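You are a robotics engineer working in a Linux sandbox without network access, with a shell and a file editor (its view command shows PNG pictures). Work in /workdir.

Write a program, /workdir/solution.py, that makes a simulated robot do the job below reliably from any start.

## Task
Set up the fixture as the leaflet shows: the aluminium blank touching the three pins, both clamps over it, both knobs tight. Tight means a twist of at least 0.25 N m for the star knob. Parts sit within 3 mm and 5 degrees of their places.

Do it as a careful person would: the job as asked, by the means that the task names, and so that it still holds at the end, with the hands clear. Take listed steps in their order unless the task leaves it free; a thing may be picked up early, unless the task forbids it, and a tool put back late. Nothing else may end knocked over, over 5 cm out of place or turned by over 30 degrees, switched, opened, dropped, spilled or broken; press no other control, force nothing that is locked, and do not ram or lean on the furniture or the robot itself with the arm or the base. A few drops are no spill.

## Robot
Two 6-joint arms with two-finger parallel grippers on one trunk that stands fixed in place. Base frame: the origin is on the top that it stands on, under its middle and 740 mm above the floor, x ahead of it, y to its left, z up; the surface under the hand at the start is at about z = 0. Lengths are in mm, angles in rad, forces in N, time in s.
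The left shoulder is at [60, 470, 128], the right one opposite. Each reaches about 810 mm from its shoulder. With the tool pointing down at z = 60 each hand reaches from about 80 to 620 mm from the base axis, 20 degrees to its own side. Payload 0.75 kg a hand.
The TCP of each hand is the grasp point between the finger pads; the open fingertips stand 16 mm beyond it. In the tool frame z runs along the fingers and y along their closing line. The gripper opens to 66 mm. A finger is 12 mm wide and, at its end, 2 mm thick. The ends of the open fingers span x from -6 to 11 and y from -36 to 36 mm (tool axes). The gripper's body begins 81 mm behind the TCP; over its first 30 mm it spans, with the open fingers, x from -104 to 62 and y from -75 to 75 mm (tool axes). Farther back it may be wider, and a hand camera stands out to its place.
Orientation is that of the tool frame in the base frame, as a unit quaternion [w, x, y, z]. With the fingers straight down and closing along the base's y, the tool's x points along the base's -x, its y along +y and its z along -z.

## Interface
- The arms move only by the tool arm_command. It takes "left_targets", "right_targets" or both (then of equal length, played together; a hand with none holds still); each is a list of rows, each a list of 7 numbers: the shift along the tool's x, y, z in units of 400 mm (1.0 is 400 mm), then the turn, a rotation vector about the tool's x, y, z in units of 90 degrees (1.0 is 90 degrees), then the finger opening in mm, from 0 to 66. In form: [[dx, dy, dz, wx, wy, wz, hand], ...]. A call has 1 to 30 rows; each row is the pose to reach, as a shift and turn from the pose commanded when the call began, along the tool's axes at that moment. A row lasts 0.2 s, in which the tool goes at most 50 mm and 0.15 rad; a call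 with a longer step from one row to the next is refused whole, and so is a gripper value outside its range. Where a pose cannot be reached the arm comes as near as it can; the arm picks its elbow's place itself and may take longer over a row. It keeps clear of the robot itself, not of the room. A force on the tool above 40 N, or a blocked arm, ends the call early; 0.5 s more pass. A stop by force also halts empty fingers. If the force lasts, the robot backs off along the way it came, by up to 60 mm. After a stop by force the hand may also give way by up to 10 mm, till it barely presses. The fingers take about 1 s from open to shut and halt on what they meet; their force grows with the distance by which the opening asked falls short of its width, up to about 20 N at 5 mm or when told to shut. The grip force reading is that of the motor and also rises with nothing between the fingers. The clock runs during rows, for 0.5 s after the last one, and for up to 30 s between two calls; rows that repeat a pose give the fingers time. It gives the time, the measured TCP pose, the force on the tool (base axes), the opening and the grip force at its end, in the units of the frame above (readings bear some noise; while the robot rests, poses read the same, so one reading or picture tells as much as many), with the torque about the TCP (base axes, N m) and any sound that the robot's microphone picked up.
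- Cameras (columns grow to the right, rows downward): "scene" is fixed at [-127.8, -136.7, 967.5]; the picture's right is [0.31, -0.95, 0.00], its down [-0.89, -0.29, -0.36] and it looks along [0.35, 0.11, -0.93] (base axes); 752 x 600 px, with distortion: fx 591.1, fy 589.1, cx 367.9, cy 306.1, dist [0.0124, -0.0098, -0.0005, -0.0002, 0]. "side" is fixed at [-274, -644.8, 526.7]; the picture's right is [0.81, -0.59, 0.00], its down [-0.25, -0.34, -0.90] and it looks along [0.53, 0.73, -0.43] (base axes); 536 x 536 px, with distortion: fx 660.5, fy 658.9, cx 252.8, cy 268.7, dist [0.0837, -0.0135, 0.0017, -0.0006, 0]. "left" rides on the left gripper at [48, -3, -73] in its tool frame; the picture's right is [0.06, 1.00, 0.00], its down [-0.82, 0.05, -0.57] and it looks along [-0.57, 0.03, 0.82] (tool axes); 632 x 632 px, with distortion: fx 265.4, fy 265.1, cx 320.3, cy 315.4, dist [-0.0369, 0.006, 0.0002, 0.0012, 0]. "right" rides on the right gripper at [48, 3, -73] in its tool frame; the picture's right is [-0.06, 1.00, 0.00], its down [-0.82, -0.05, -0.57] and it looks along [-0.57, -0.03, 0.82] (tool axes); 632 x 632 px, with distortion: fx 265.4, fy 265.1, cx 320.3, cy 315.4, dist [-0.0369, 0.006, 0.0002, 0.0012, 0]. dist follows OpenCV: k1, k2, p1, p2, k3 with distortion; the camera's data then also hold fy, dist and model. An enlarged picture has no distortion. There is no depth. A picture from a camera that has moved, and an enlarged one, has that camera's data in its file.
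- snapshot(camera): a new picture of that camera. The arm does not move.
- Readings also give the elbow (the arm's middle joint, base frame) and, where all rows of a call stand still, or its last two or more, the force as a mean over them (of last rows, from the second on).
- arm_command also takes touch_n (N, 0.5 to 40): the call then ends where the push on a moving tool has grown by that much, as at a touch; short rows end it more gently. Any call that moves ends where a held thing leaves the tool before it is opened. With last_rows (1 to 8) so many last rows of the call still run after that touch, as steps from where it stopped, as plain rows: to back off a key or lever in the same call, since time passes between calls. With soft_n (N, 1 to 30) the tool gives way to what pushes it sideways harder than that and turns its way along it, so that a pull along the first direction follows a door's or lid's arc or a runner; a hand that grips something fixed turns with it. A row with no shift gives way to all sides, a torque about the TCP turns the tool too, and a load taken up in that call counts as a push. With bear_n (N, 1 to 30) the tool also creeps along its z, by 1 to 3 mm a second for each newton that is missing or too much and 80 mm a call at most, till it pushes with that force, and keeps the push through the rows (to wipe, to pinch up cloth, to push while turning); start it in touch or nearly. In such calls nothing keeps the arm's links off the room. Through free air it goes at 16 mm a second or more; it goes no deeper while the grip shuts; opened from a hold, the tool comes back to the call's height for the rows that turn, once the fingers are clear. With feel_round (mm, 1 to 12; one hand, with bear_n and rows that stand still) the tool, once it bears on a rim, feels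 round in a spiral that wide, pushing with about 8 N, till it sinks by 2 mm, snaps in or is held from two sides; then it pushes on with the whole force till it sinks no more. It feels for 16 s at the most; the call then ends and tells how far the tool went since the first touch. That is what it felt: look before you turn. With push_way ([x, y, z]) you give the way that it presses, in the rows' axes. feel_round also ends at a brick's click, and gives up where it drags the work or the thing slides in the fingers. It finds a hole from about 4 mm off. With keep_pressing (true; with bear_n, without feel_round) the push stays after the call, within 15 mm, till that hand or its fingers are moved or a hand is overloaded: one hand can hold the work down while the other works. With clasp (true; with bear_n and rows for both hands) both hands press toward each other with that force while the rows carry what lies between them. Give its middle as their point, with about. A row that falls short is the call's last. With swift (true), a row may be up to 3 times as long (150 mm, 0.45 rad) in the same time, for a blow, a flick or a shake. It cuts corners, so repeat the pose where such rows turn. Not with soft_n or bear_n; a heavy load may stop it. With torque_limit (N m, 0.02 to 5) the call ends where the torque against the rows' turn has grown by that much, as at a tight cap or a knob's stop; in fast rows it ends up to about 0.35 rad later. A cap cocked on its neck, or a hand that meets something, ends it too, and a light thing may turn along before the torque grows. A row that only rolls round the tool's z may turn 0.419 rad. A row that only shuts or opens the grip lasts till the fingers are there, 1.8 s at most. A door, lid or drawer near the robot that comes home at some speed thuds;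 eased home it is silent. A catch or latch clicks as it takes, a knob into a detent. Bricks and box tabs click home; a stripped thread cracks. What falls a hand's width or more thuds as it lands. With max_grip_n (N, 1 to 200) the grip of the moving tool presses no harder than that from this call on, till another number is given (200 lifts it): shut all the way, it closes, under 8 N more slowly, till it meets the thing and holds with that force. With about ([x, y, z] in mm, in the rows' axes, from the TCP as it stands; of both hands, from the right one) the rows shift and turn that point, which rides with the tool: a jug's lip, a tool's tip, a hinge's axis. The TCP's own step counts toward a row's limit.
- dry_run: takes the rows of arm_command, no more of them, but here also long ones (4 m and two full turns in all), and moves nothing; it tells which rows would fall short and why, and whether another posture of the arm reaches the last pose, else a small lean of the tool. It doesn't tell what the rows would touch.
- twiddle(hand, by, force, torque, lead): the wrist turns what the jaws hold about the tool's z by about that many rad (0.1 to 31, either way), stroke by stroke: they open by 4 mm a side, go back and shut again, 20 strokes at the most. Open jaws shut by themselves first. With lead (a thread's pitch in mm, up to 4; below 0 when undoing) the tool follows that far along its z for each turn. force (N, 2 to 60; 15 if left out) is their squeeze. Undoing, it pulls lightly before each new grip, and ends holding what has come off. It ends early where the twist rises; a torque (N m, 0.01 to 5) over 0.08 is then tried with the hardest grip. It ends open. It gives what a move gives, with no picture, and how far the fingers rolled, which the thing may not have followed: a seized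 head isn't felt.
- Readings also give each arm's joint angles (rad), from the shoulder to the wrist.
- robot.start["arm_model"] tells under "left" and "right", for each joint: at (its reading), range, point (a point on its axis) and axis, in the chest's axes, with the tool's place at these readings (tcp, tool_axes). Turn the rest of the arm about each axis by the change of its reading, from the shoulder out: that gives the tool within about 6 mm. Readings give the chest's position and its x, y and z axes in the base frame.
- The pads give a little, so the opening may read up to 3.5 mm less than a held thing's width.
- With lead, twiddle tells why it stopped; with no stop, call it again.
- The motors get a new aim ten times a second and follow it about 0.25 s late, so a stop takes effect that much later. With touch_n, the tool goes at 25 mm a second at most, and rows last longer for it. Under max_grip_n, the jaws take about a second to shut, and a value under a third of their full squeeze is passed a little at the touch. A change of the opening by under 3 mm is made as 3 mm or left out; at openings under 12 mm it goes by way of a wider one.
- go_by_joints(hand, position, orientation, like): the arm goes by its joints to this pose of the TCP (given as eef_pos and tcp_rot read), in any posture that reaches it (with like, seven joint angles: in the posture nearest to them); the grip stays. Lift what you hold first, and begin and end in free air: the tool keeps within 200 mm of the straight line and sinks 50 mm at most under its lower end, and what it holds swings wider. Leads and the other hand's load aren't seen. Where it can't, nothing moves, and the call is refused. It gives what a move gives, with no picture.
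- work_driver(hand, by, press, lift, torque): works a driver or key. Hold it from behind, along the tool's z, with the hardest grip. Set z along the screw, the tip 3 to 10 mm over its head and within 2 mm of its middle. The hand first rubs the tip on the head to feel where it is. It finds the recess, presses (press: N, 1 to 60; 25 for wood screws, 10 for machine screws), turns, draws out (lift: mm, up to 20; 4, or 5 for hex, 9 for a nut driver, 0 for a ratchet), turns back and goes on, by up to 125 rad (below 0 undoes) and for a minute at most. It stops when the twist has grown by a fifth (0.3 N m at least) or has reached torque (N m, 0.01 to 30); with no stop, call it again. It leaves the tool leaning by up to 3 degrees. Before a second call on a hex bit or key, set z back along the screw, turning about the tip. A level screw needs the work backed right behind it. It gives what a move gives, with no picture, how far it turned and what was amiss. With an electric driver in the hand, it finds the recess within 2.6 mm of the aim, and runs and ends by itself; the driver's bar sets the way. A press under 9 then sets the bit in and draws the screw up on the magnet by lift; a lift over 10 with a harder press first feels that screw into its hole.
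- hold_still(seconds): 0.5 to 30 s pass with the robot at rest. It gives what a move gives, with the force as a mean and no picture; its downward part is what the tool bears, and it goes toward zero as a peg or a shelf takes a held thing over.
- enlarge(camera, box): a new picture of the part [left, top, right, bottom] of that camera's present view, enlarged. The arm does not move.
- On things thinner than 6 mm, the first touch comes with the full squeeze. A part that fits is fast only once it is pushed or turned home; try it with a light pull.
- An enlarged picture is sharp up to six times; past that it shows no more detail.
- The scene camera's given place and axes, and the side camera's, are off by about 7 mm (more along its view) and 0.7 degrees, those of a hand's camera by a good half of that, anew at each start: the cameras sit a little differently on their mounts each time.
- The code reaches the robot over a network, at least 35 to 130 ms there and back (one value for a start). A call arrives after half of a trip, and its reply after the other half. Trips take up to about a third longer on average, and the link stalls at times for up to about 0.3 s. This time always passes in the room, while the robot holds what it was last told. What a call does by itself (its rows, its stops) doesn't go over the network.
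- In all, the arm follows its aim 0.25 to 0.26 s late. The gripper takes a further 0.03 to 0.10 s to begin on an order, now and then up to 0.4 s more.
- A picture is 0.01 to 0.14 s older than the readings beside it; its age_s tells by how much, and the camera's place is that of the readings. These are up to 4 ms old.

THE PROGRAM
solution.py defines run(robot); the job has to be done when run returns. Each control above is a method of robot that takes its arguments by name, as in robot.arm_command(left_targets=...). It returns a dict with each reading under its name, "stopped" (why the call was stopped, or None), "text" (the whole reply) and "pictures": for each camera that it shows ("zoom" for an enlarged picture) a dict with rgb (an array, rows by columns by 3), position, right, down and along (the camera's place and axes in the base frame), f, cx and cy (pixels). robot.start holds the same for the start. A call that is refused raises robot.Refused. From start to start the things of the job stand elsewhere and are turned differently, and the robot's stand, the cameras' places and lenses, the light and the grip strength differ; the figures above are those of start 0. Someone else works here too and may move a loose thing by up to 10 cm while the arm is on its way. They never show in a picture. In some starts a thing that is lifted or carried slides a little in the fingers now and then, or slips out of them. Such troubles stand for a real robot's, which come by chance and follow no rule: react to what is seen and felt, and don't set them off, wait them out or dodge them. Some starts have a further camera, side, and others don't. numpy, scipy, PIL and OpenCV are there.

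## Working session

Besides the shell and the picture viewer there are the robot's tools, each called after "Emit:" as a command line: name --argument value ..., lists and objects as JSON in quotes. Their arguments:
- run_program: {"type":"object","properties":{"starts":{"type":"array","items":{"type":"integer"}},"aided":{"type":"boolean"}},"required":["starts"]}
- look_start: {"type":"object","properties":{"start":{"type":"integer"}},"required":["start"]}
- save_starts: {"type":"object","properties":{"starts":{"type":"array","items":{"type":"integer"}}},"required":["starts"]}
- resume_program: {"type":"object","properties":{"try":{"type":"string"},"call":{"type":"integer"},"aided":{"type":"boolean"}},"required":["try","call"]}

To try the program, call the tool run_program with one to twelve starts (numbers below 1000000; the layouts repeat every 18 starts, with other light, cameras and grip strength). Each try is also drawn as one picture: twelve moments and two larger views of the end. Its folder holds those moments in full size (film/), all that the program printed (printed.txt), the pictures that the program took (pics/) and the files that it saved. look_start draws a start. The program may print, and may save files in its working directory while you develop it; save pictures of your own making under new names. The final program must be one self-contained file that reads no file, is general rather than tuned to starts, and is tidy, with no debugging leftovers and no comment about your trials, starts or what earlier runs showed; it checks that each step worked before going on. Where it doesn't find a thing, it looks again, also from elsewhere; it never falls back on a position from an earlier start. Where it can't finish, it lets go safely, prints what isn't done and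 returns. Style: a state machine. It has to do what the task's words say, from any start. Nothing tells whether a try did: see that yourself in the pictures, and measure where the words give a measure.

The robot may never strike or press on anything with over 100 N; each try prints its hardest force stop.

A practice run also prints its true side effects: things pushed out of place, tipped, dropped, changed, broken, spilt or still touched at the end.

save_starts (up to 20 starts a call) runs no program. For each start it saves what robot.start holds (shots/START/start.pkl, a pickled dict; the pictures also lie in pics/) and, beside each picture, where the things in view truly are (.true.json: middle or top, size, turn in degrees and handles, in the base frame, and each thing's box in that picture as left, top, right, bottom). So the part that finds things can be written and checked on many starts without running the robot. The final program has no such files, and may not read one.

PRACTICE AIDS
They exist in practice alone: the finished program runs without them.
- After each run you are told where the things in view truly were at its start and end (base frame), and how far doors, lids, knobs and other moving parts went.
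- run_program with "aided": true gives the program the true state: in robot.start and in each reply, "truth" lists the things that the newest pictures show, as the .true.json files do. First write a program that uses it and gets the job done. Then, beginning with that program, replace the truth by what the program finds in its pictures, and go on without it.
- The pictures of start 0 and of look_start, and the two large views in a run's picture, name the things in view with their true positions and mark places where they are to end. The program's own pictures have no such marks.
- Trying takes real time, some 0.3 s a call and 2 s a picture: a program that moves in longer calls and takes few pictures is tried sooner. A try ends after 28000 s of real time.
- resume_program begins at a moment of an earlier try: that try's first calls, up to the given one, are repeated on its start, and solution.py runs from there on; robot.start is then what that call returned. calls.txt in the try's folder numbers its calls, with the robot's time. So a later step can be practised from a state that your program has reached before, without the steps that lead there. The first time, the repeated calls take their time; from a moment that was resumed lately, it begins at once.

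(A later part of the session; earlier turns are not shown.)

View /workdir/tmp/sheet_404.png

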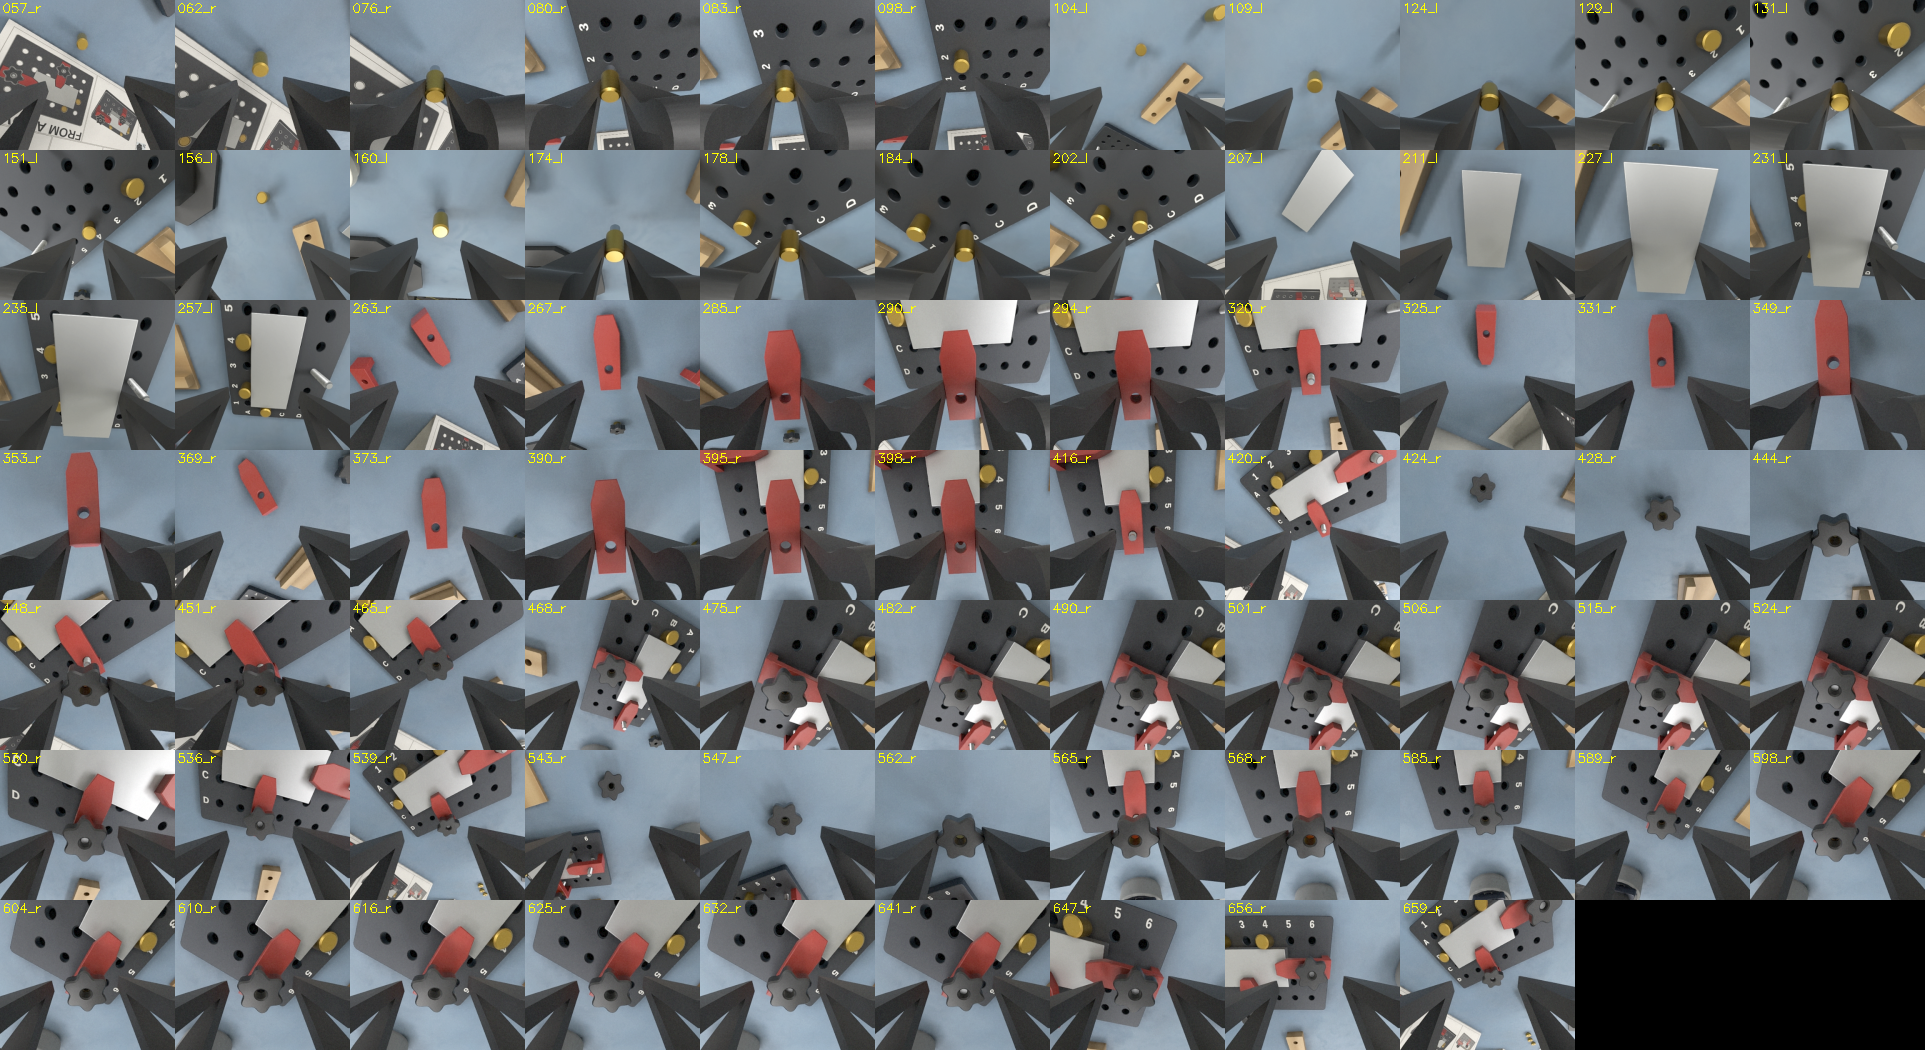

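View /workdir/tmp/sheet_405.png

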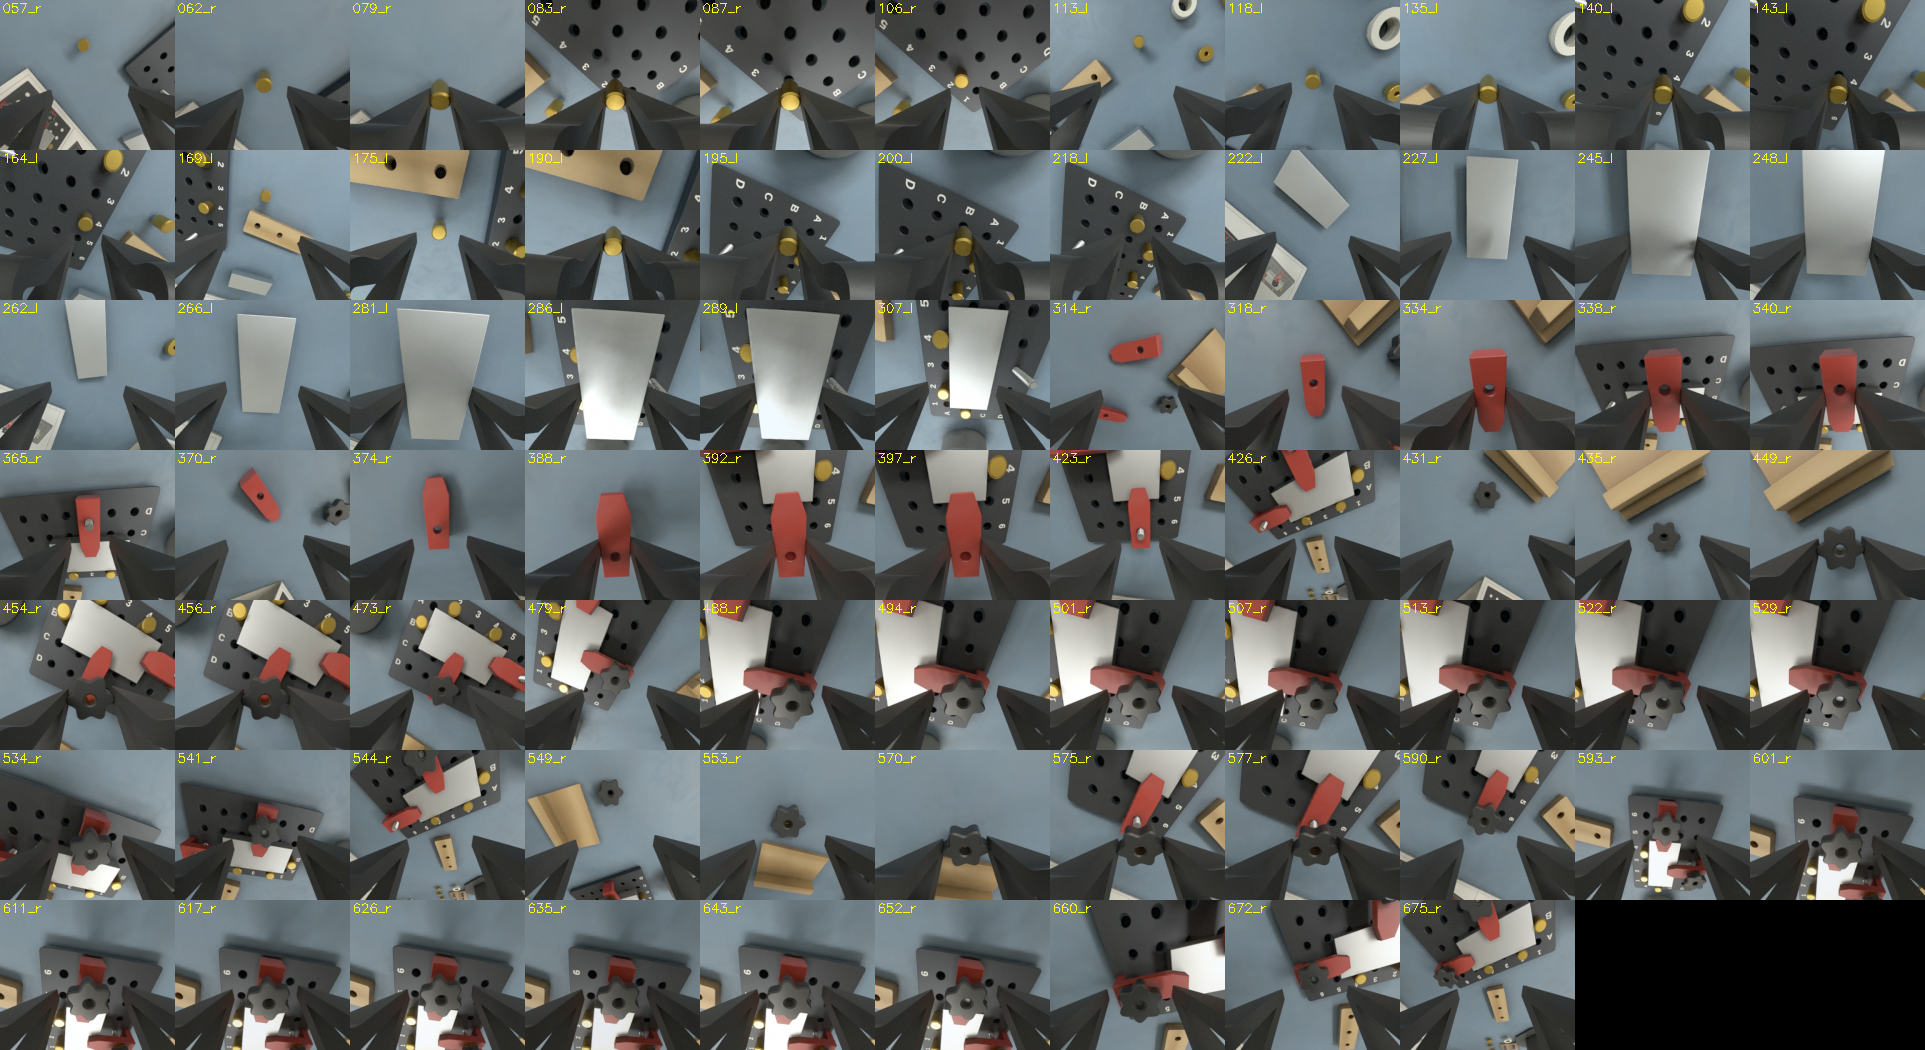

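View /workdir/tmp/sheet_406.png

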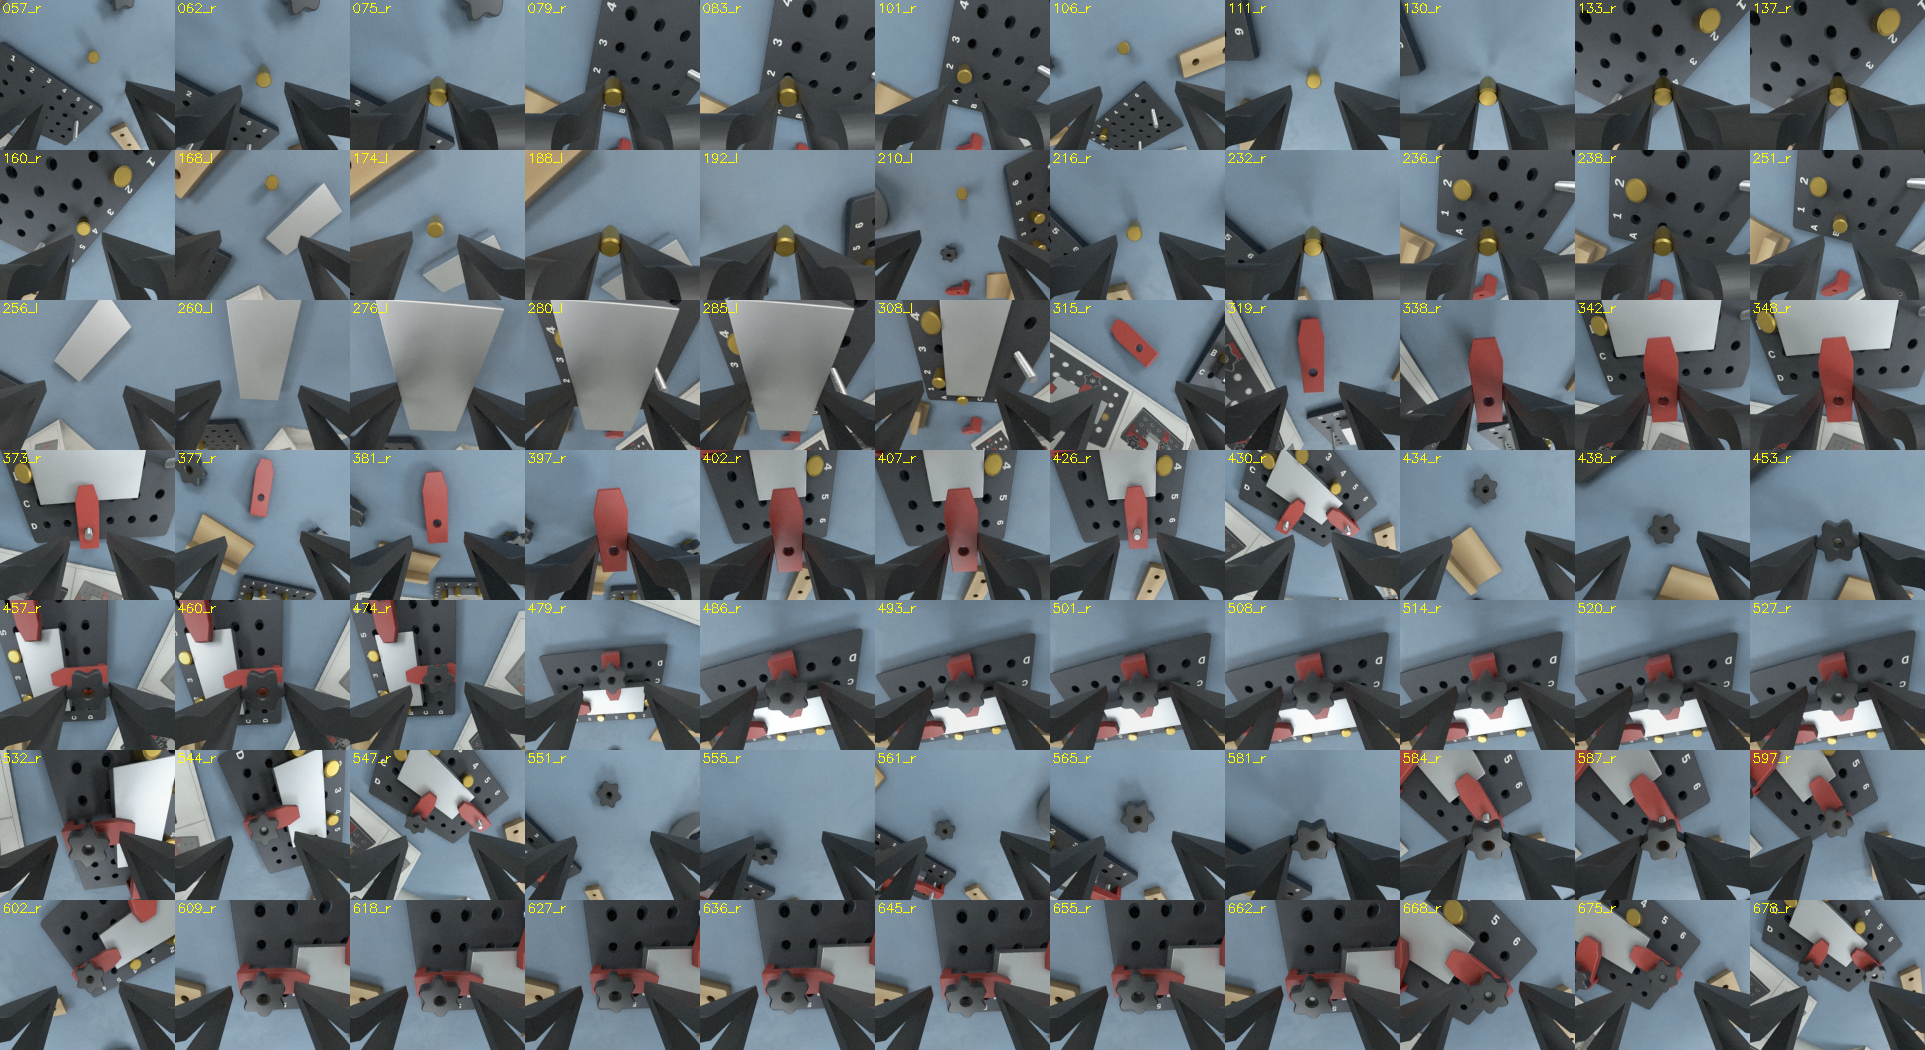

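View /workdir/tmp/sheet_409.png

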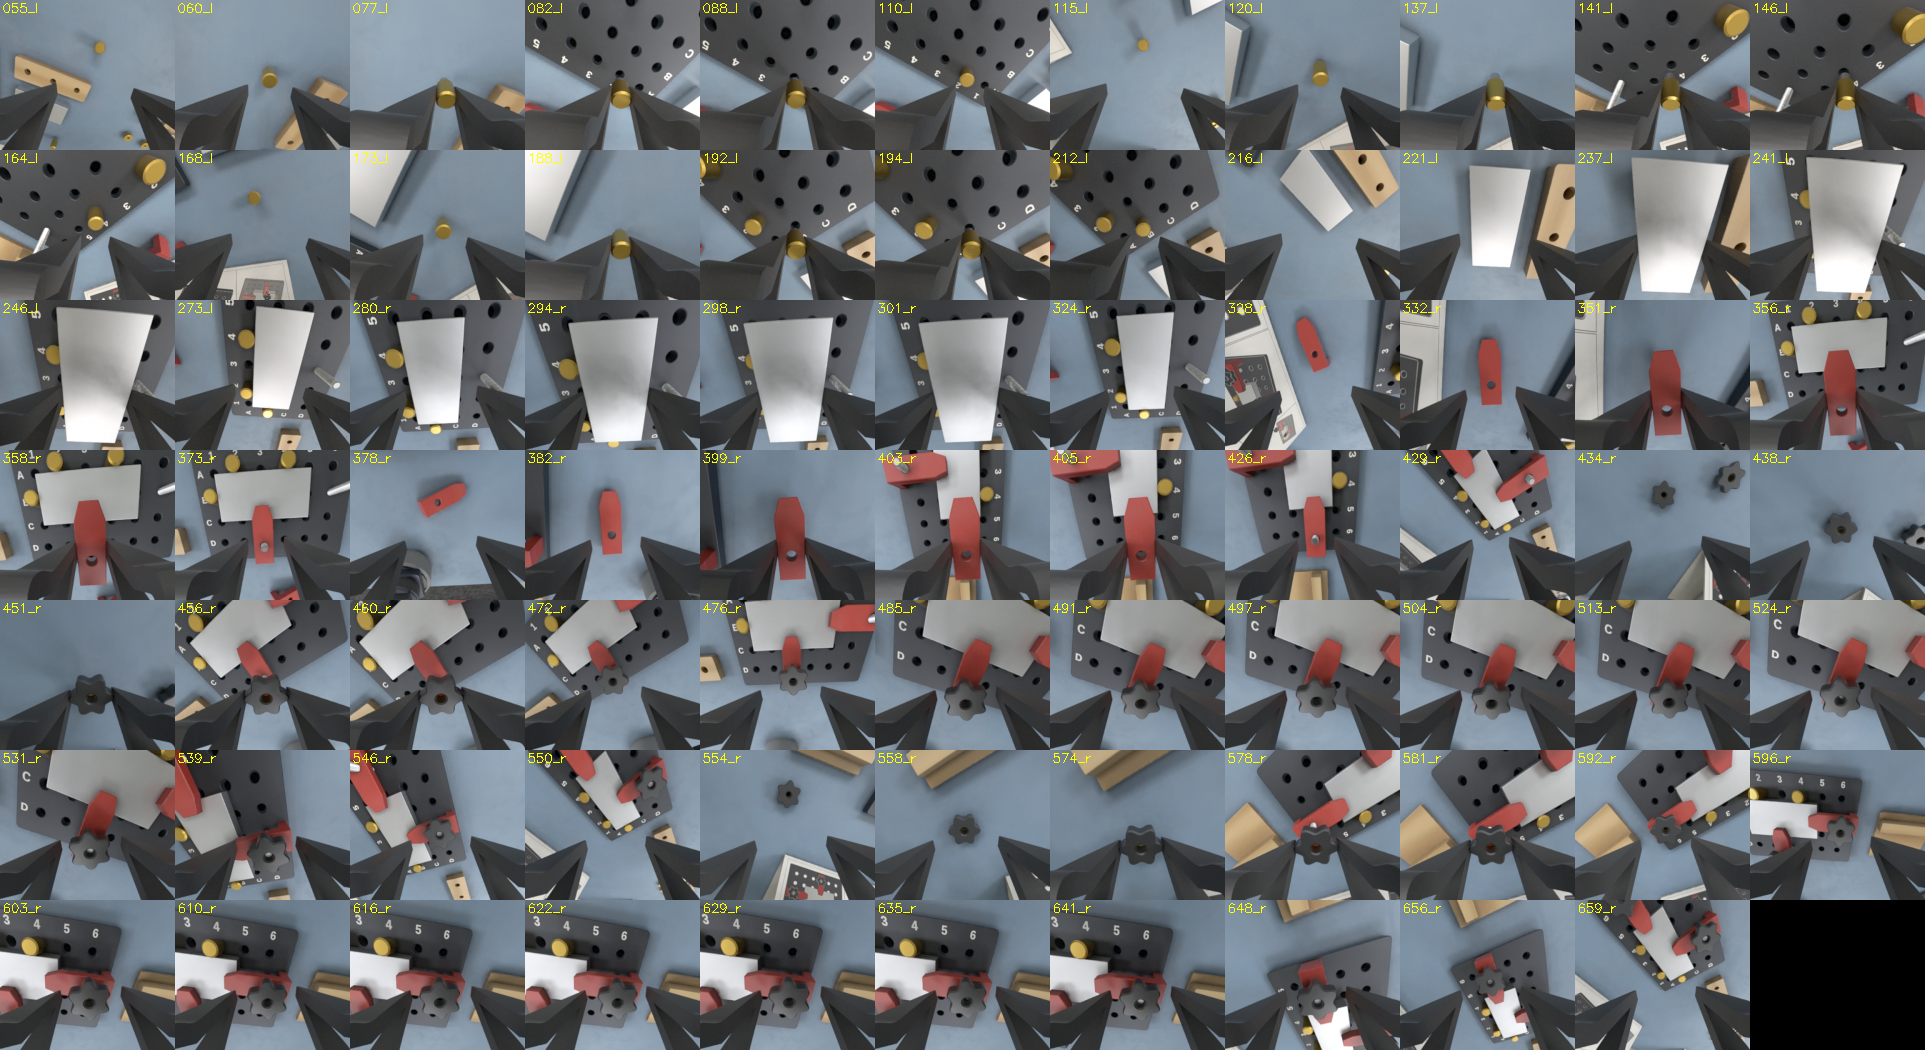

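Emit:
run_program --starts '[410,411,412,413,414,415,416,417,418,419]'

```text
start 410: the program ran to its end; ended at 968 s after 580 calls; force stops 0; side effects: none; picture: runs/040_start410/film.png
truly, at the start (base frame, mm): fixture plate middle [207.0, -54.0, 32.0], turned 79.0 degrees; locating pin middle [185.0, 179.0, 19.0], turned -155.0 degrees; locating pin middle [76.0, -49.0, 19.0], turned -167.0 degrees; locating pin middle [466.0, 49.0, 19.0], turned -106.0 degrees; aluminium blank middle [104.0, 235.0, 10.0], turned 92.0 degrees; strap clamp middle [330.0, -350.0, 7.0], turned 170.0 degrees; strap clamp middle [416.0, -437.0, 7.0], turned -171.0 degrees; star knob middle [394.0, 16.0, 11.0], turned -18.0 degrees; star knob middle [466.0, -281.0, 11.0], turned 93.0 degrees; pin rack middle [248.0, 160.0, 9.0], turned -90.0 degrees; fixture leaflet middle [590.0, -4.0, 133.0], turned -91.0 degrees; clamp rest middle [363.0, -263.0, 14.0], turned -99.0 degrees; flanged bush middle [248.0, 380.0, 11.0], turned -90.0 degrees; brass thumb nut middle [328.0, 380.0, 8.0], turned -90.0 degrees
truly, at the end (base frame, mm): fixture plate middle [207.0, -54.0, 32.0], turned 79.0 degrees; locating pin middle [178.0, -125.0, 22.0], turned -67.0 degrees; locating pin middle [165.0, -31.0, 22.0], turned -44.0 degrees; locating pin middle [154.0, -90.0, 22.0], turned -106.0 degrees; aluminium blank middle [193.0, -65.0, 26.0], turned 79.0 degrees; strap clamp middle [204.0, 12.0, 32.0], turned 169.0 degrees; strap clamp middle [237.0, -75.0, 32.0], turned 79.0 degrees; star knob middle [248.0, -77.0, 59.0], turned -140.0 degrees; star knob middle [206.0, 22.0, 59.0], turned -144.0 degrees; steel roller middle [268.0, 461.0, 20.0], turned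 -90.0 degrees; steel roller middle [268.0, 497.0, 20.0], turned -90.0 degrees; steel roller middle [228.0, 461.0, 20.0], turned -90.0 degrees; steel roller middle [228.0, 497.0, 20.0], turned -90.0 degrees; steel roller middle [268.0, 533.0, 20.0], turned -90.0 degrees; steel roller middle [228.0, 533.0, 20.0], turned -90.0 degrees; steel roller middle [268.0, 569.0, 20.0], turned -90.0 degrees

start 411: the program ran to its end; ended at 914 s after 579 calls; force stops 0; side effects: none; picture: runs/040_start411/film.png
truly, at the start (base frame, mm): fixture plate middle [288.0, 50.0, 32.0], turned -90.0 degrees; locating pin middle [433.0, 195.0, 19.0], turned -91.0 degrees; locating pin middle [144.0, 231.0, 19.0], turned -130.0 degrees; locating pin middle [206.0, 378.0, 19.0], turned 34.0 degrees; aluminium blank middle [348.0, 296.0, 10.0], turned 107.0 degrees; strap clamp middle [432.0, 68.0, 7.0], turned 141.0 degrees; strap clamp middle [315.0, -246.0, 7.0], turned -34.0 degrees; star knob middle [443.0, -31.0, 11.0], turned -58.0 degrees; star knob middle [167.0, -149.0, 11.0], turned -165.0 degrees; clamp rest middle [275.0, -145.0, 14.0], turned -90.0 degrees; pin rack middle [248.0, 260.0, 9.0], turned -90.0 degrees; fixture leaflet middle [609.0, 10.0, 133.0], turned -92.0 degrees; brass thumb nut middle [328.0, 480.0, 8.0], turned -90.0 degrees; flanged bush middle [248.0, 480.0, 11.0], turned -90.0 degrees; brass thumb nut middle [338.0, 545.0, 8.0], turned -90.0 degrees; steel roller middle [268.0, 561.0, 20.0], turned -90.0 degrees
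truly, at the end (base frame, mm): fixture plate middle [288.0, 50.0, 32.0], turned -90.0 degrees; locating pin middle [333.0, 95.0, 22.0], turned 16.0 degrees; locating pin middle [303.0, 125.0, 22.0], turned -15.0 degrees; locating pin middle [333.0, 35.0, 22.0], turned -109.0 degrees; aluminium blank middle [299.0, 63.0, 26.0], turned 90.0 degrees; strap clamp middle [254.0, 64.0, 32.0], turned -90.0 degrees; strap clamp middle [303.0, -14.0, 32.0], turned 0.0 degrees; star knob middle [243.0, 65.0, 59.0], turned -49.0 degrees; star knob middle [303.0, -25.0, 59.0], turned 136.0 degrees; flanged bush middle [248.0, 480.0, 11.0], turned -90.0 degrees; brass thumb nut middle [328.0, 480.0, 8.0], turned -90.0 degrees; steel roller middle [268.0, 561.0, 20.0], turned -90.0 degrees; steel roller middle [228.0, 561.0, 20.0], turned -90.0 degrees; brass thumb nut middle [338.0, 545.0, 8.0], turned -90.0 degrees; steel roller middle [268.0, 597.0, 20.0], turned -90.0 degrees; steel roller middle [228.0, 597.0, 20.0], turned -90.0 degrees

start 412: the program ran to its end; ended at 1057 s after 653 calls; force stops 0; side effects: none; picture: runs/040_start412/film.png
truly, at the start (base frame, mm): fixture plate middle [288.0, 100.0, 32.0], turned -90.0 degrees; locating pin middle [494.0, 396.0, 19.0], turned -98.0 degrees; locating pin middle [217.0, 426.0, 19.0], turned 108.0 degrees; locating pin middle [120.0, 137.0, 19.0], turned 12.0 degrees; aluminium blank middle [380.0, 337.0, 10.0], turned -177.0 degrees; strap clamp middle [426.0, 157.0, 7.0], turned -166.0 degrees; strap clamp middle [322.0, -100.0, 15.0], turned -48.0 degrees; star knob middle [402.0, 5.0, 11.0], turned -174.0 degrees; star knob middle [130.0, -7.0, 11.0], turned -159.0 degrees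; brass thumb nut middle [328.0, 530.0, 8.0], turned -90.0 degrees; flanged bush middle [248.0, 530.0, 11.0], turned -90.0 degrees; pin rack middle [248.0, 310.0, 9.0], turned -90.0 degrees; brass thumb nut middle [338.0, 595.0, 8.0], turned -90.0 degrees; steel roller middle [268.0, 611.0, 20.0], turned -90.0 degrees; steel roller middle [228.0, 611.0, 20.0], turned -90.0 degrees; steel roller middle [268.0, 647.0, 20.0], turned -90.0 degrees
truly, at the end (base frame, mm): fixture plate middle [288.0, 100.0, 32.0], turned -90.0 degrees; locating pin middle [333.0, 145.0, 22.0], turned -33.0 degrees; locating pin middle [333.0, 85.0, 22.0], turned -62.0 degrees; locating pin middle [303.0, 175.0, 22.0], turned 102.0 degrees; aluminium blank middle [299.0, 113.0, 26.0], turned 90.0 degrees; strap clamp middle [302.0, 37.0, 32.0], turned 0.0 degrees; strap clamp middle [254.0, 116.0, 32.0], turned -90.0 degrees; star knob middle [303.0, 25.0, 59.0], turned -135.0 degrees; star knob middle [243.0, 115.0, 59.0], turned 17.0 degrees; flanged bush middle [248.0, 530.0, 11.0], turned -90.0 degrees; brass thumb nut middle [328.0, 530.0, 8.0], turned -90.0 degrees; steel roller middle [268.0, 611.0, 20.0], turned -90.0 degrees; steel roller middle [228.0, 611.0, 20.0], turned -90.0 degrees; brass thumb nut middle [338.0, 595.0, 8.0], turned -90.0 degrees; steel roller middle [268.0, 647.0, 20.0], turned -90.0 degrees; steel roller middle [228.0, 647.0, 20.0], turned -90.0 degrees

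start 413: the program ran to its end; ended at 922 s after 572 calls; force stops 0; side effects: none; picture: runs/040_start413/film.png
truly, at the start (base frame, mm): fixture plate middle [288.0, -50.0, 32.0], turned -90.0 degrees; locating pin middle [162.0, 184.0, 19.0], turned -141.0 degrees; locating pin middle [116.0, -58.0, 19.0], turned 75.0 degrees; locating pin middle [451.0, -89.0, 19.0], turned -87.0 degrees; aluminium blank middle [367.0, 172.0, 10.0], turned 118.0 degrees; strap clamp middle [146.0, -129.0, 7.0], turned 107.0 degrees; strap clamp middle [400.0, -295.0, 7.0], turned 82.0 degrees; star knob middle [361.0, -200.0, 11.0], turned -55.0 degrees; star knob middle [58.0, -281.0, 11.0], turned -156.0 degrees; pin rack middle [248.0, 160.0, 9.0], turned -90.0 degrees; clamp rest middle [275.0, -245.0, 14.0], turned -90.0 degrees; fixture leaflet middle [601.0, 42.0, 133.0], turned -90.0 degrees; flanged bush middle [248.0, 380.0, 11.0], turned -90.0 degrees; brass thumb nut middle [328.0, 380.0, 8.0], turned -90.0 degrees
truly, at the end (base frame, mm): fixture plate middle [288.0, -50.0, 32.0], turned -90.0 degrees; locating pin middle [303.0, 25.0, 22.0], turned -11.0 degrees; locating pin middle [333.0, -65.0, 22.0], turned 3.0 degrees; locating pin middle [333.0, -5.0, 22.0], turned 150.0 degrees; aluminium blank middle [299.0, -36.0, 26.0], turned -90.0 degrees; strap clamp middle [302.0, -114.0, 32.0], turned -1.0 degrees; strap clamp middle [254.0, -34.0, 32.0], turned -89.0 degrees; star knob middle [243.0, -35.0, 59.0], turned 20.0 degrees; star knob middle [303.0, -125.0, 59.0], turned -19.0 degrees; steel roller middle [268.0, 461.0, 20.0], turned -90.0 degrees; steel roller middle [268.0, 497.0, 20.0], turned -90.0 degrees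; steel roller middle [228.0, 461.0, 20.0], turned -90.0 degrees; steel roller middle [228.0, 497.0, 20.0], turned -90.0 degrees; steel roller middle [268.0, 533.0, 20.0], turned -90.0 degrees; steel roller middle [228.0, 533.0, 20.0], turned -90.0 degrees; brass thumb nut middle [338.0, 445.0, 8.0], turned -90.0 degrees

start 414: the program ran to its end; ended at 1029 s after 647 calls; force stops 0; side effects: none; picture: runs/040_start414/film.png
truly, at the start (base frame, mm): fixture plate middle [238.0, 61.0, 32.0], turned -34.0 degrees; locating pin middle [200.0, 271.0, 19.0], turned 104.0 degrees; locating pin middle [485.0, 237.0, 19.0], turned 165.0 degrees; locating pin middle [440.0, 218.0, 19.0], turned 159.0 degrees; aluminium blank middle [423.0, 89.0, 10.0], turned -107.0 degrees; strap clamp middle [402.0, -211.0, 7.0], turned 86.0 degrees; strap clamp middle [128.0, -132.0, 7.0], turned -67.0 degrees; star knob middle [453.0, -90.0, 11.0], turned -30.0 degrees; star knob middle [320.0, -271.0, 11.0], turned 33.0 degrees; clamp rest middle [275.0, -145.0, 14.0], turned -90.0 degrees; pin rack middle [248.0, 260.0, 9.0], turned -90.0 degrees; fixture leaflet middle [608.0, 18.0, 133.0], turned -90.0 degrees; brass thumb nut middle [328.0, 480.0, 8.0], turned -90.0 degrees; flanged bush middle [248.0, 480.0, 11.0], turned -90.0 degrees
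truly, at the end (base frame, mm): fixture plate middle [238.0, 61.0, 32.0], turned -34.0 degrees; locating pin middle [276.0, 90.0, 22.0], turned -90.0 degrees; locating pin middle [184.0, 115.0, 22.0], turned 45.0 degrees; locating pin middle [226.0, 124.0, 22.0], turned -45.0 degrees; aluminium blank middle [233.0, 78.0, 26.0], turned 146.0 degrees; strap clamp middle [207.0, 42.0, 32.0], turned -33.0 degrees; strap clamp middle [300.0, 38.0, 32.0], turned 56.0 degrees; star knob middle [309.0, 32.0, 59.0], turned 40.0 degrees; star knob middle [200.0, 32.0, 59.0], turned 108.0 degrees; flanged bush middle [248.0, 480.0, 11.0], turned -90.0 degrees; steel roller middle [268.0, 561.0, 20.0], turned -90.0 degrees; brass thumb nut middle [328.0, 480.0, 8.0], turned -90.0 degrees; steel roller middle [228.0, 561.0, 20.0], turned -90.0 degrees; brass thumb nut middle [338.0, 545.0, 8.0], turned -90.0 degrees; steel roller middle [268.0, 597.0, 20.0], turned -90.0 degrees; steel roller middle [228.0, 597.0, 20.0], turned -90.0 degrees

start 415: the program ran to its end; ended at 987 s after 611 calls; force stops 0; side effects: none; picture: runs/040_start415/film.png
truly, at the start (base frame, mm): fixture plate middle [238.0, 50.0, 32.0], turned -90.0 degrees; locating pin middle [121.0, 142.0, 19.0], turned -77.0 degrees; locating pin middle [383.0, 184.0, 19.0], turned 31.0 degrees; locating pin middle [254.0, 272.0, 19.0], turned 102.0 degrees; aluminium blank middle [358.0, 336.0, 10.0], turned 129.0 degrees; strap clamp middle [361.0, -160.0, 7.0], turned 88.0 degrees; strap clamp middle [84.0, 44.0, 7.0], turned 134.0 degrees; star knob middle [414.0, -56.0, 11.0], turned -101.0 degrees; star knob middle [328.0, -104.0, 11.0], turned 167.0 degrees; clamp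 rest middle [225.0, -145.0, 14.0], turned -90.0 degrees; fixture leaflet middle [561.0, 124.0, 133.0], turned -86.0 degrees; pin rack middle [198.0, 260.0, 9.0], turned -90.0 degrees; brass thumb nut middle [278.0, 480.0, 8.0], turned -90.0 degrees; flanged bush middle [198.0, 480.0, 11.0], turned -90.0 degrees; brass thumb nut middle [288.0, 545.0, 8.0], turned -90.0 degrees; steel roller middle [218.0, 561.0, 20.0], turned -90.0 degrees
truly, at the end (base frame, mm): fixture plate middle [238.0, 50.0, 32.0], turned -90.0 degrees; locating pin middle [253.0, 125.0, 22.0], turned 33.0 degrees; locating pin middle [283.0, 95.0, 22.0], turned 124.0 degrees; locating pin middle [283.0, 35.0, 22.0], turned 101.0 degrees; aluminium blank middle [249.0, 63.0, 26.0], turned -90.0 degrees; strap clamp middle [204.0, 66.0, 32.0], turned -90.0 degrees; strap clamp middle [253.0, -14.0, 32.0], turned 0.0 degrees; star knob middle [253.0, -25.0, 59.0], turned 19.0 degrees; star knob middle [193.0, 65.0, 59.0], turned -162.0 degrees; brass thumb nut middle [278.0, 480.0, 8.0], turned -90.0 degrees; flanged bush middle [198.0, 480.0, 11.0], turned -90.0 degrees; steel roller middle [218.0, 561.0, 20.0], turned -90.0 degrees; brass thumb nut middle [288.0, 545.0, 8.0], turned -90.0 degrees; steel roller middle [178.0, 561.0, 20.0], turned -90.0 degrees; steel roller middle [218.0, 597.0, 20.0], turned -90.0 degrees; steel roller middle [178.0, 597.0, 20.0], turned -90.0 degrees

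start 416: the program ran to its end; ended at 991 s after 607 calls; force stops 0; side effects: none; picture: runs/040_start416/film.png
truly, at the start (base frame, mm): fixture plate middle [370.0, -39.0, 32.0], turned 104.0 degrees; locating pin middle [172.0, 156.0, 19.0], turned 101.0 degrees; locating pin middle [132.0, 25.0, 19.0], turned -175.0 degrees; locating pin middle [118.0, 244.0, 19.0], turned 41.0 degrees; aluminium blank middle [341.0, 185.0, 10.0], turned 76.0 degrees; strap clamp middle [122.0, -92.0, 7.0], turned -177.0 degrees; strap clamp middle [87.0, -173.0, 7.0], turned 68.0 degrees; star knob middle [221.0, -49.0, 11.0], turned -100.0 degrees; star knob middle [405.0, -383.0, 11.0], turned 38.0 degrees; pin rack middle [248.0, 160.0, 9.0], turned -90.0 degrees; fixture leaflet middle [601.0, 30.0, 133.0], turned -96.0 degrees; clamp rest middle [275.0, -245.0, 14.0], turned -90.0 degrees; brass thumb nut middle [328.0, 380.0, 8.0], turned -90.0 degrees; flanged bush middle [248.0, 380.0, 11.0], turned -90.0 degrees; brass thumb nut middle [338.0, 445.0, 8.0], turned -90.0 degrees; steel roller middle [268.0, 461.0, 20.0], turned -90.0 degrees
truly, at the end (base frame, mm): fixture plate middle [370.0, -39.0, 32.0], turned 104.0 degrees; locating pin middle [374.0, -116.0, 22.0], turned 48.0 degrees; locating pin middle [322.0, -36.0, 22.0], turned -137.0 degrees; locating pin middle [337.0, -94.0, 22.0], turned 143.0 degrees; aluminium blank middle [362.0, -55.0, 26.0], turned 104.0 degrees; strap clamp middle [406.0, -46.0, 32.0], turned 104.0 degrees; strap clamp middle [339.0, 19.0, 32.0], turned -166.0 degrees; star knob middle [417.0, -43.0, 59.0], turned -146.0 degrees; star knob middle [337.0, 30.0, 59.0], turned 60.0 degrees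; steel roller middle [268.0, 461.0, 20.0], turned -90.0 degrees; steel roller middle [268.0, 497.0, 20.0], turned -90.0 degrees; steel roller middle [228.0, 461.0, 20.0], turned -90.0 degrees; steel roller middle [228.0, 497.0, 20.0], turned -90.0 degrees; steel roller middle [268.0, 533.0, 20.0], turned -90.0 degrees; steel roller middle [228.0, 533.0, 20.0], turned -90.0 degrees; brass thumb nut middle [338.0, 445.0, 8.0], turned -90.0 degrees

start 417: the program ran to its end; ended at 1089 s after 677 calls; force stops 0; side effects: none; picture: runs/040_start417/film.png
truly, at the start (base frame, mm): fixture plate middle [243.0, -62.0, 32.0], turned -174.0 degrees; locating pin middle [297.0, 112.0, 19.0], turned -20.0 degrees; locating pin middle [192.0, 145.0, 19.0], turned -39.0 degrees; locating pin middle [309.0, 54.0, 19.0], turned -157.0 degrees; aluminium blank middle [397.0, 159.0, 10.0], turned 77.0 degrees; strap clamp middle [361.0, -275.0, 7.0], turned 68.0 degrees; strap clamp middle [154.0, -223.0, 12.0], turned 77.0 degrees; star knob middle [432.0, -95.0, 11.0], turned 104.0 degrees; star knob middle [441.0, -211.0, 11.0], turned -84.0 degrees; pin rack middle [248.0, 160.0, 9.0], turned -90.0 degrees; fixture leaflet middle [591.0, -137.0, 133.0], turned -86.0 degrees; clamp rest middle [201.0, -233.0, 14.0], turned -116.0 degrees; brass thumb nut middle [328.0, 380.0, 8.0], turned -90.0 degrees; flanged bush middle [248.0, 380.0, 11.0], turned -90.0 degrees; brass thumb nut middle [338.0, 445.0, 8.0], turned -90.0 degrees; steel roller middle [268.0, 461.0, 20.0], turned -90.0 degrees
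truly, at the end (base frame, mm): fixture plate middle [243.0, -62.0, 32.0], turned -174.0 degrees; locating pin middle [233.0, -108.0, 22.0], turned -96.0 degrees; locating pin middle [319.0, -69.0, 22.0], turned -72.0 degrees; locating pin middle [292.0, -102.0, 22.0], turned 63.0 degrees; aluminium blank middle [257.0, -72.0, 26.0], turned 6.0 degrees; strap clamp middle [254.0, -27.0, 32.0], turned -174.0 degrees; strap clamp middle [181.0, -83.0, 32.0], turned -84.0 degrees; star knob middle [170.0, -85.0, 59.0], turned 116.0 degrees; star knob middle [253.0, -16.0, 59.0], turned 114.0 degrees; steel roller middle [268.0, 461.0, 20.0], turned -90.0 degrees; steel roller middle [268.0, 497.0, 20.0], turned -90.0 degrees; steel roller middle [228.0, 461.0, 20.0], turned -90.0 degrees; steel roller middle [228.0, 497.0, 20.0], turned -90.0 degrees; steel roller middle [268.0, 533.0, 20.0], turned -90.0 degrees; steel roller middle [228.0, 533.0, 20.0], turned -90.0 degrees; steel roller middle [268.0, 569.0, 20.0], turned -90.0 degrees

start 418: the program ran to its end; ended at 1015 s after 653 calls; force stops 0; side effects: none; picture: runs/040_start418/film.png
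truly, at the start (base frame, mm): fixture plate middle [317.0, -2.0, 32.0], turned -19.0 degrees; locating pin middle [148.0, 183.0, 19.0], turned 11.0 degrees; locating pin middle [150.0, -9.0, 19.0], turned -97.0 degrees; locating pin middle [134.0, 108.0, 19.0], turned -15.0 degrees; aluminium blank middle [368.0, 261.0, 10.0], turned -130.0 degrees; strap clamp middle [123.0, -86.0, 7.0], turned -162.0 degrees; strap clamp middle [185.0, -353.0, 7.0], turned 164.0 degrees; star knob middle [302.0, -292.0, 11.0], turned 158.0 degrees; star knob middle [394.0, -162.0, 11.0], turned -80.0 degrees; pin rack middle [248.0, 210.0, 9.0], turned -90.0 degrees; clamp rest middle [275.0, -195.0, 14.0], turned -90.0 degrees; fixture leaflet middle [571.0, -7.0, 133.0], turned -87.0 degrees; brass thumb nut middle [328.0, 430.0, 8.0], turned -90.0 degrees; flanged bush middle [248.0, 430.0, 11.0], turned -90.0 degrees; brass thumb nut middle [338.0, 495.0, 8.0], turned -90.0 degrees
truly, at the end (base frame, mm): fixture plate middle [317.0, -2.0, 32.0], turned -19.0 degrees; locating pin middle [251.0, 36.0, 22.0], turned -120.0 degrees; locating pin middle [289.0, 55.0, 22.0], turned -120.0 degrees; locating pin middle [346.0, 36.0, 22.0], turned 128.0 degrees; aluminium blank middle [308.0, 13.0, 26.0], turned 161.0 degrees; strap clamp middle [382.0, -9.0, 32.0], turned 71.0 degrees; strap clamp middle [293.0, -29.0, 32.0], turned -19.0 degrees; star knob middle [393.0, -12.0, 59.0], turned 90.0 degrees; star knob middle [288.0, -40.0, 59.0], turned -31.0 degrees; steel roller middle [268.0, 511.0, 20.0], turned -90.0 degrees; steel roller middle [228.0, 511.0, 20.0], turned -90.0 degrees; steel roller middle [268.0, 547.0, 20.0], turned -90.0 degrees; flanged bush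 middle [248.0, 430.0, 11.0], turned -90.0 degrees; steel roller middle [228.0, 547.0, 20.0], turned -90.0 degrees; brass thumb nut middle [338.0, 495.0, 8.0], turned -90.0 degrees; brass thumb nut middle [328.0, 430.0, 8.0], turned -90.0 degrees

start 419: the program ran to its end; ended at 987 s after 601 calls; force stops 0; side effects: none; picture: runs/040_start419/film.png
truly, at the start (base frame, mm): fixture plate middle [223.0, -57.0, 32.0], turned -43.0 degrees; locating pin middle [250.0, 237.0, 19.0], turned -115.0 degrees; locating pin middle [259.0, 142.0, 19.0], turned 137.0 degrees; locating pin middle [279.0, 200.0, 19.0], turned 8.0 degrees; aluminium blank middle [365.0, 181.0, 10.0], turned -168.0 degrees; strap clamp middle [371.0, -401.0, 7.0], turned -2.0 degrees; strap clamp middle [149.0, -274.0, 11.0], turned -113.0 degrees; star knob middle [404.0, -187.0, 11.0], turned 103.0 degrees; star knob middle [357.0, -274.0, 11.0], turned 17.0 degrees; fixture leaflet middle [573.0, -18.0, 133.0], turned -93.0 degrees; pin rack middle [198.0, 160.0, 9.0], turned -90.0 degrees; clamp rest middle [225.0, -245.0, 14.0], turned -90.0 degrees; brass thumb nut middle [278.0, 380.0, 8.0], turned -90.0 degrees; flanged bush middle [198.0, 380.0, 11.0], turned -90.0 degrees
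truly, at the end (base frame, mm): fixture plate middle [223.0, -57.0, 32.0], turned -43.0 degrees; locating pin middle [178.0, 5.0, 22.0], turned 58.0 degrees; locating pin middle [221.0, 7.0, 22.0], turned 171.0 degrees; locating pin middle [265.0, -34.0, 22.0], turned 53.0 degrees; aluminium blank middle [221.0, -40.0, 26.0], turned -43.0 degrees; strap clamp middle [281.0, -89.0, 32.0], turned 47.0 degrees; strap clamp middle [189.0, -71.0, 32.0], turned -42.0 degrees; star knob middle [181.0, -80.0, 59.0], turned 156.0 degrees; star knob middle [288.0, -97.0, 59.0], turned -81.0 degrees; steel roller middle [218.0, 461.0, 20.0], turned -90.0 degrees; steel roller middle [218.0, 497.0, 20.0], turned -90.0 degrees; brass thumb nut middle [288.0, 445.0, 8.0], turned -90.0 degrees; brass thumb nut middle [288.0, 510.0, 8.0], turned -90.0 degrees; steel roller middle [218.0, 533.0, 20.0], turned -90.0 degrees; steel roller middle [178.0, 461.0, 20.0], turned -90.0 degrees; steel roller middle [178.0, 497.0, 20.0], turned -90.0 degrees
```

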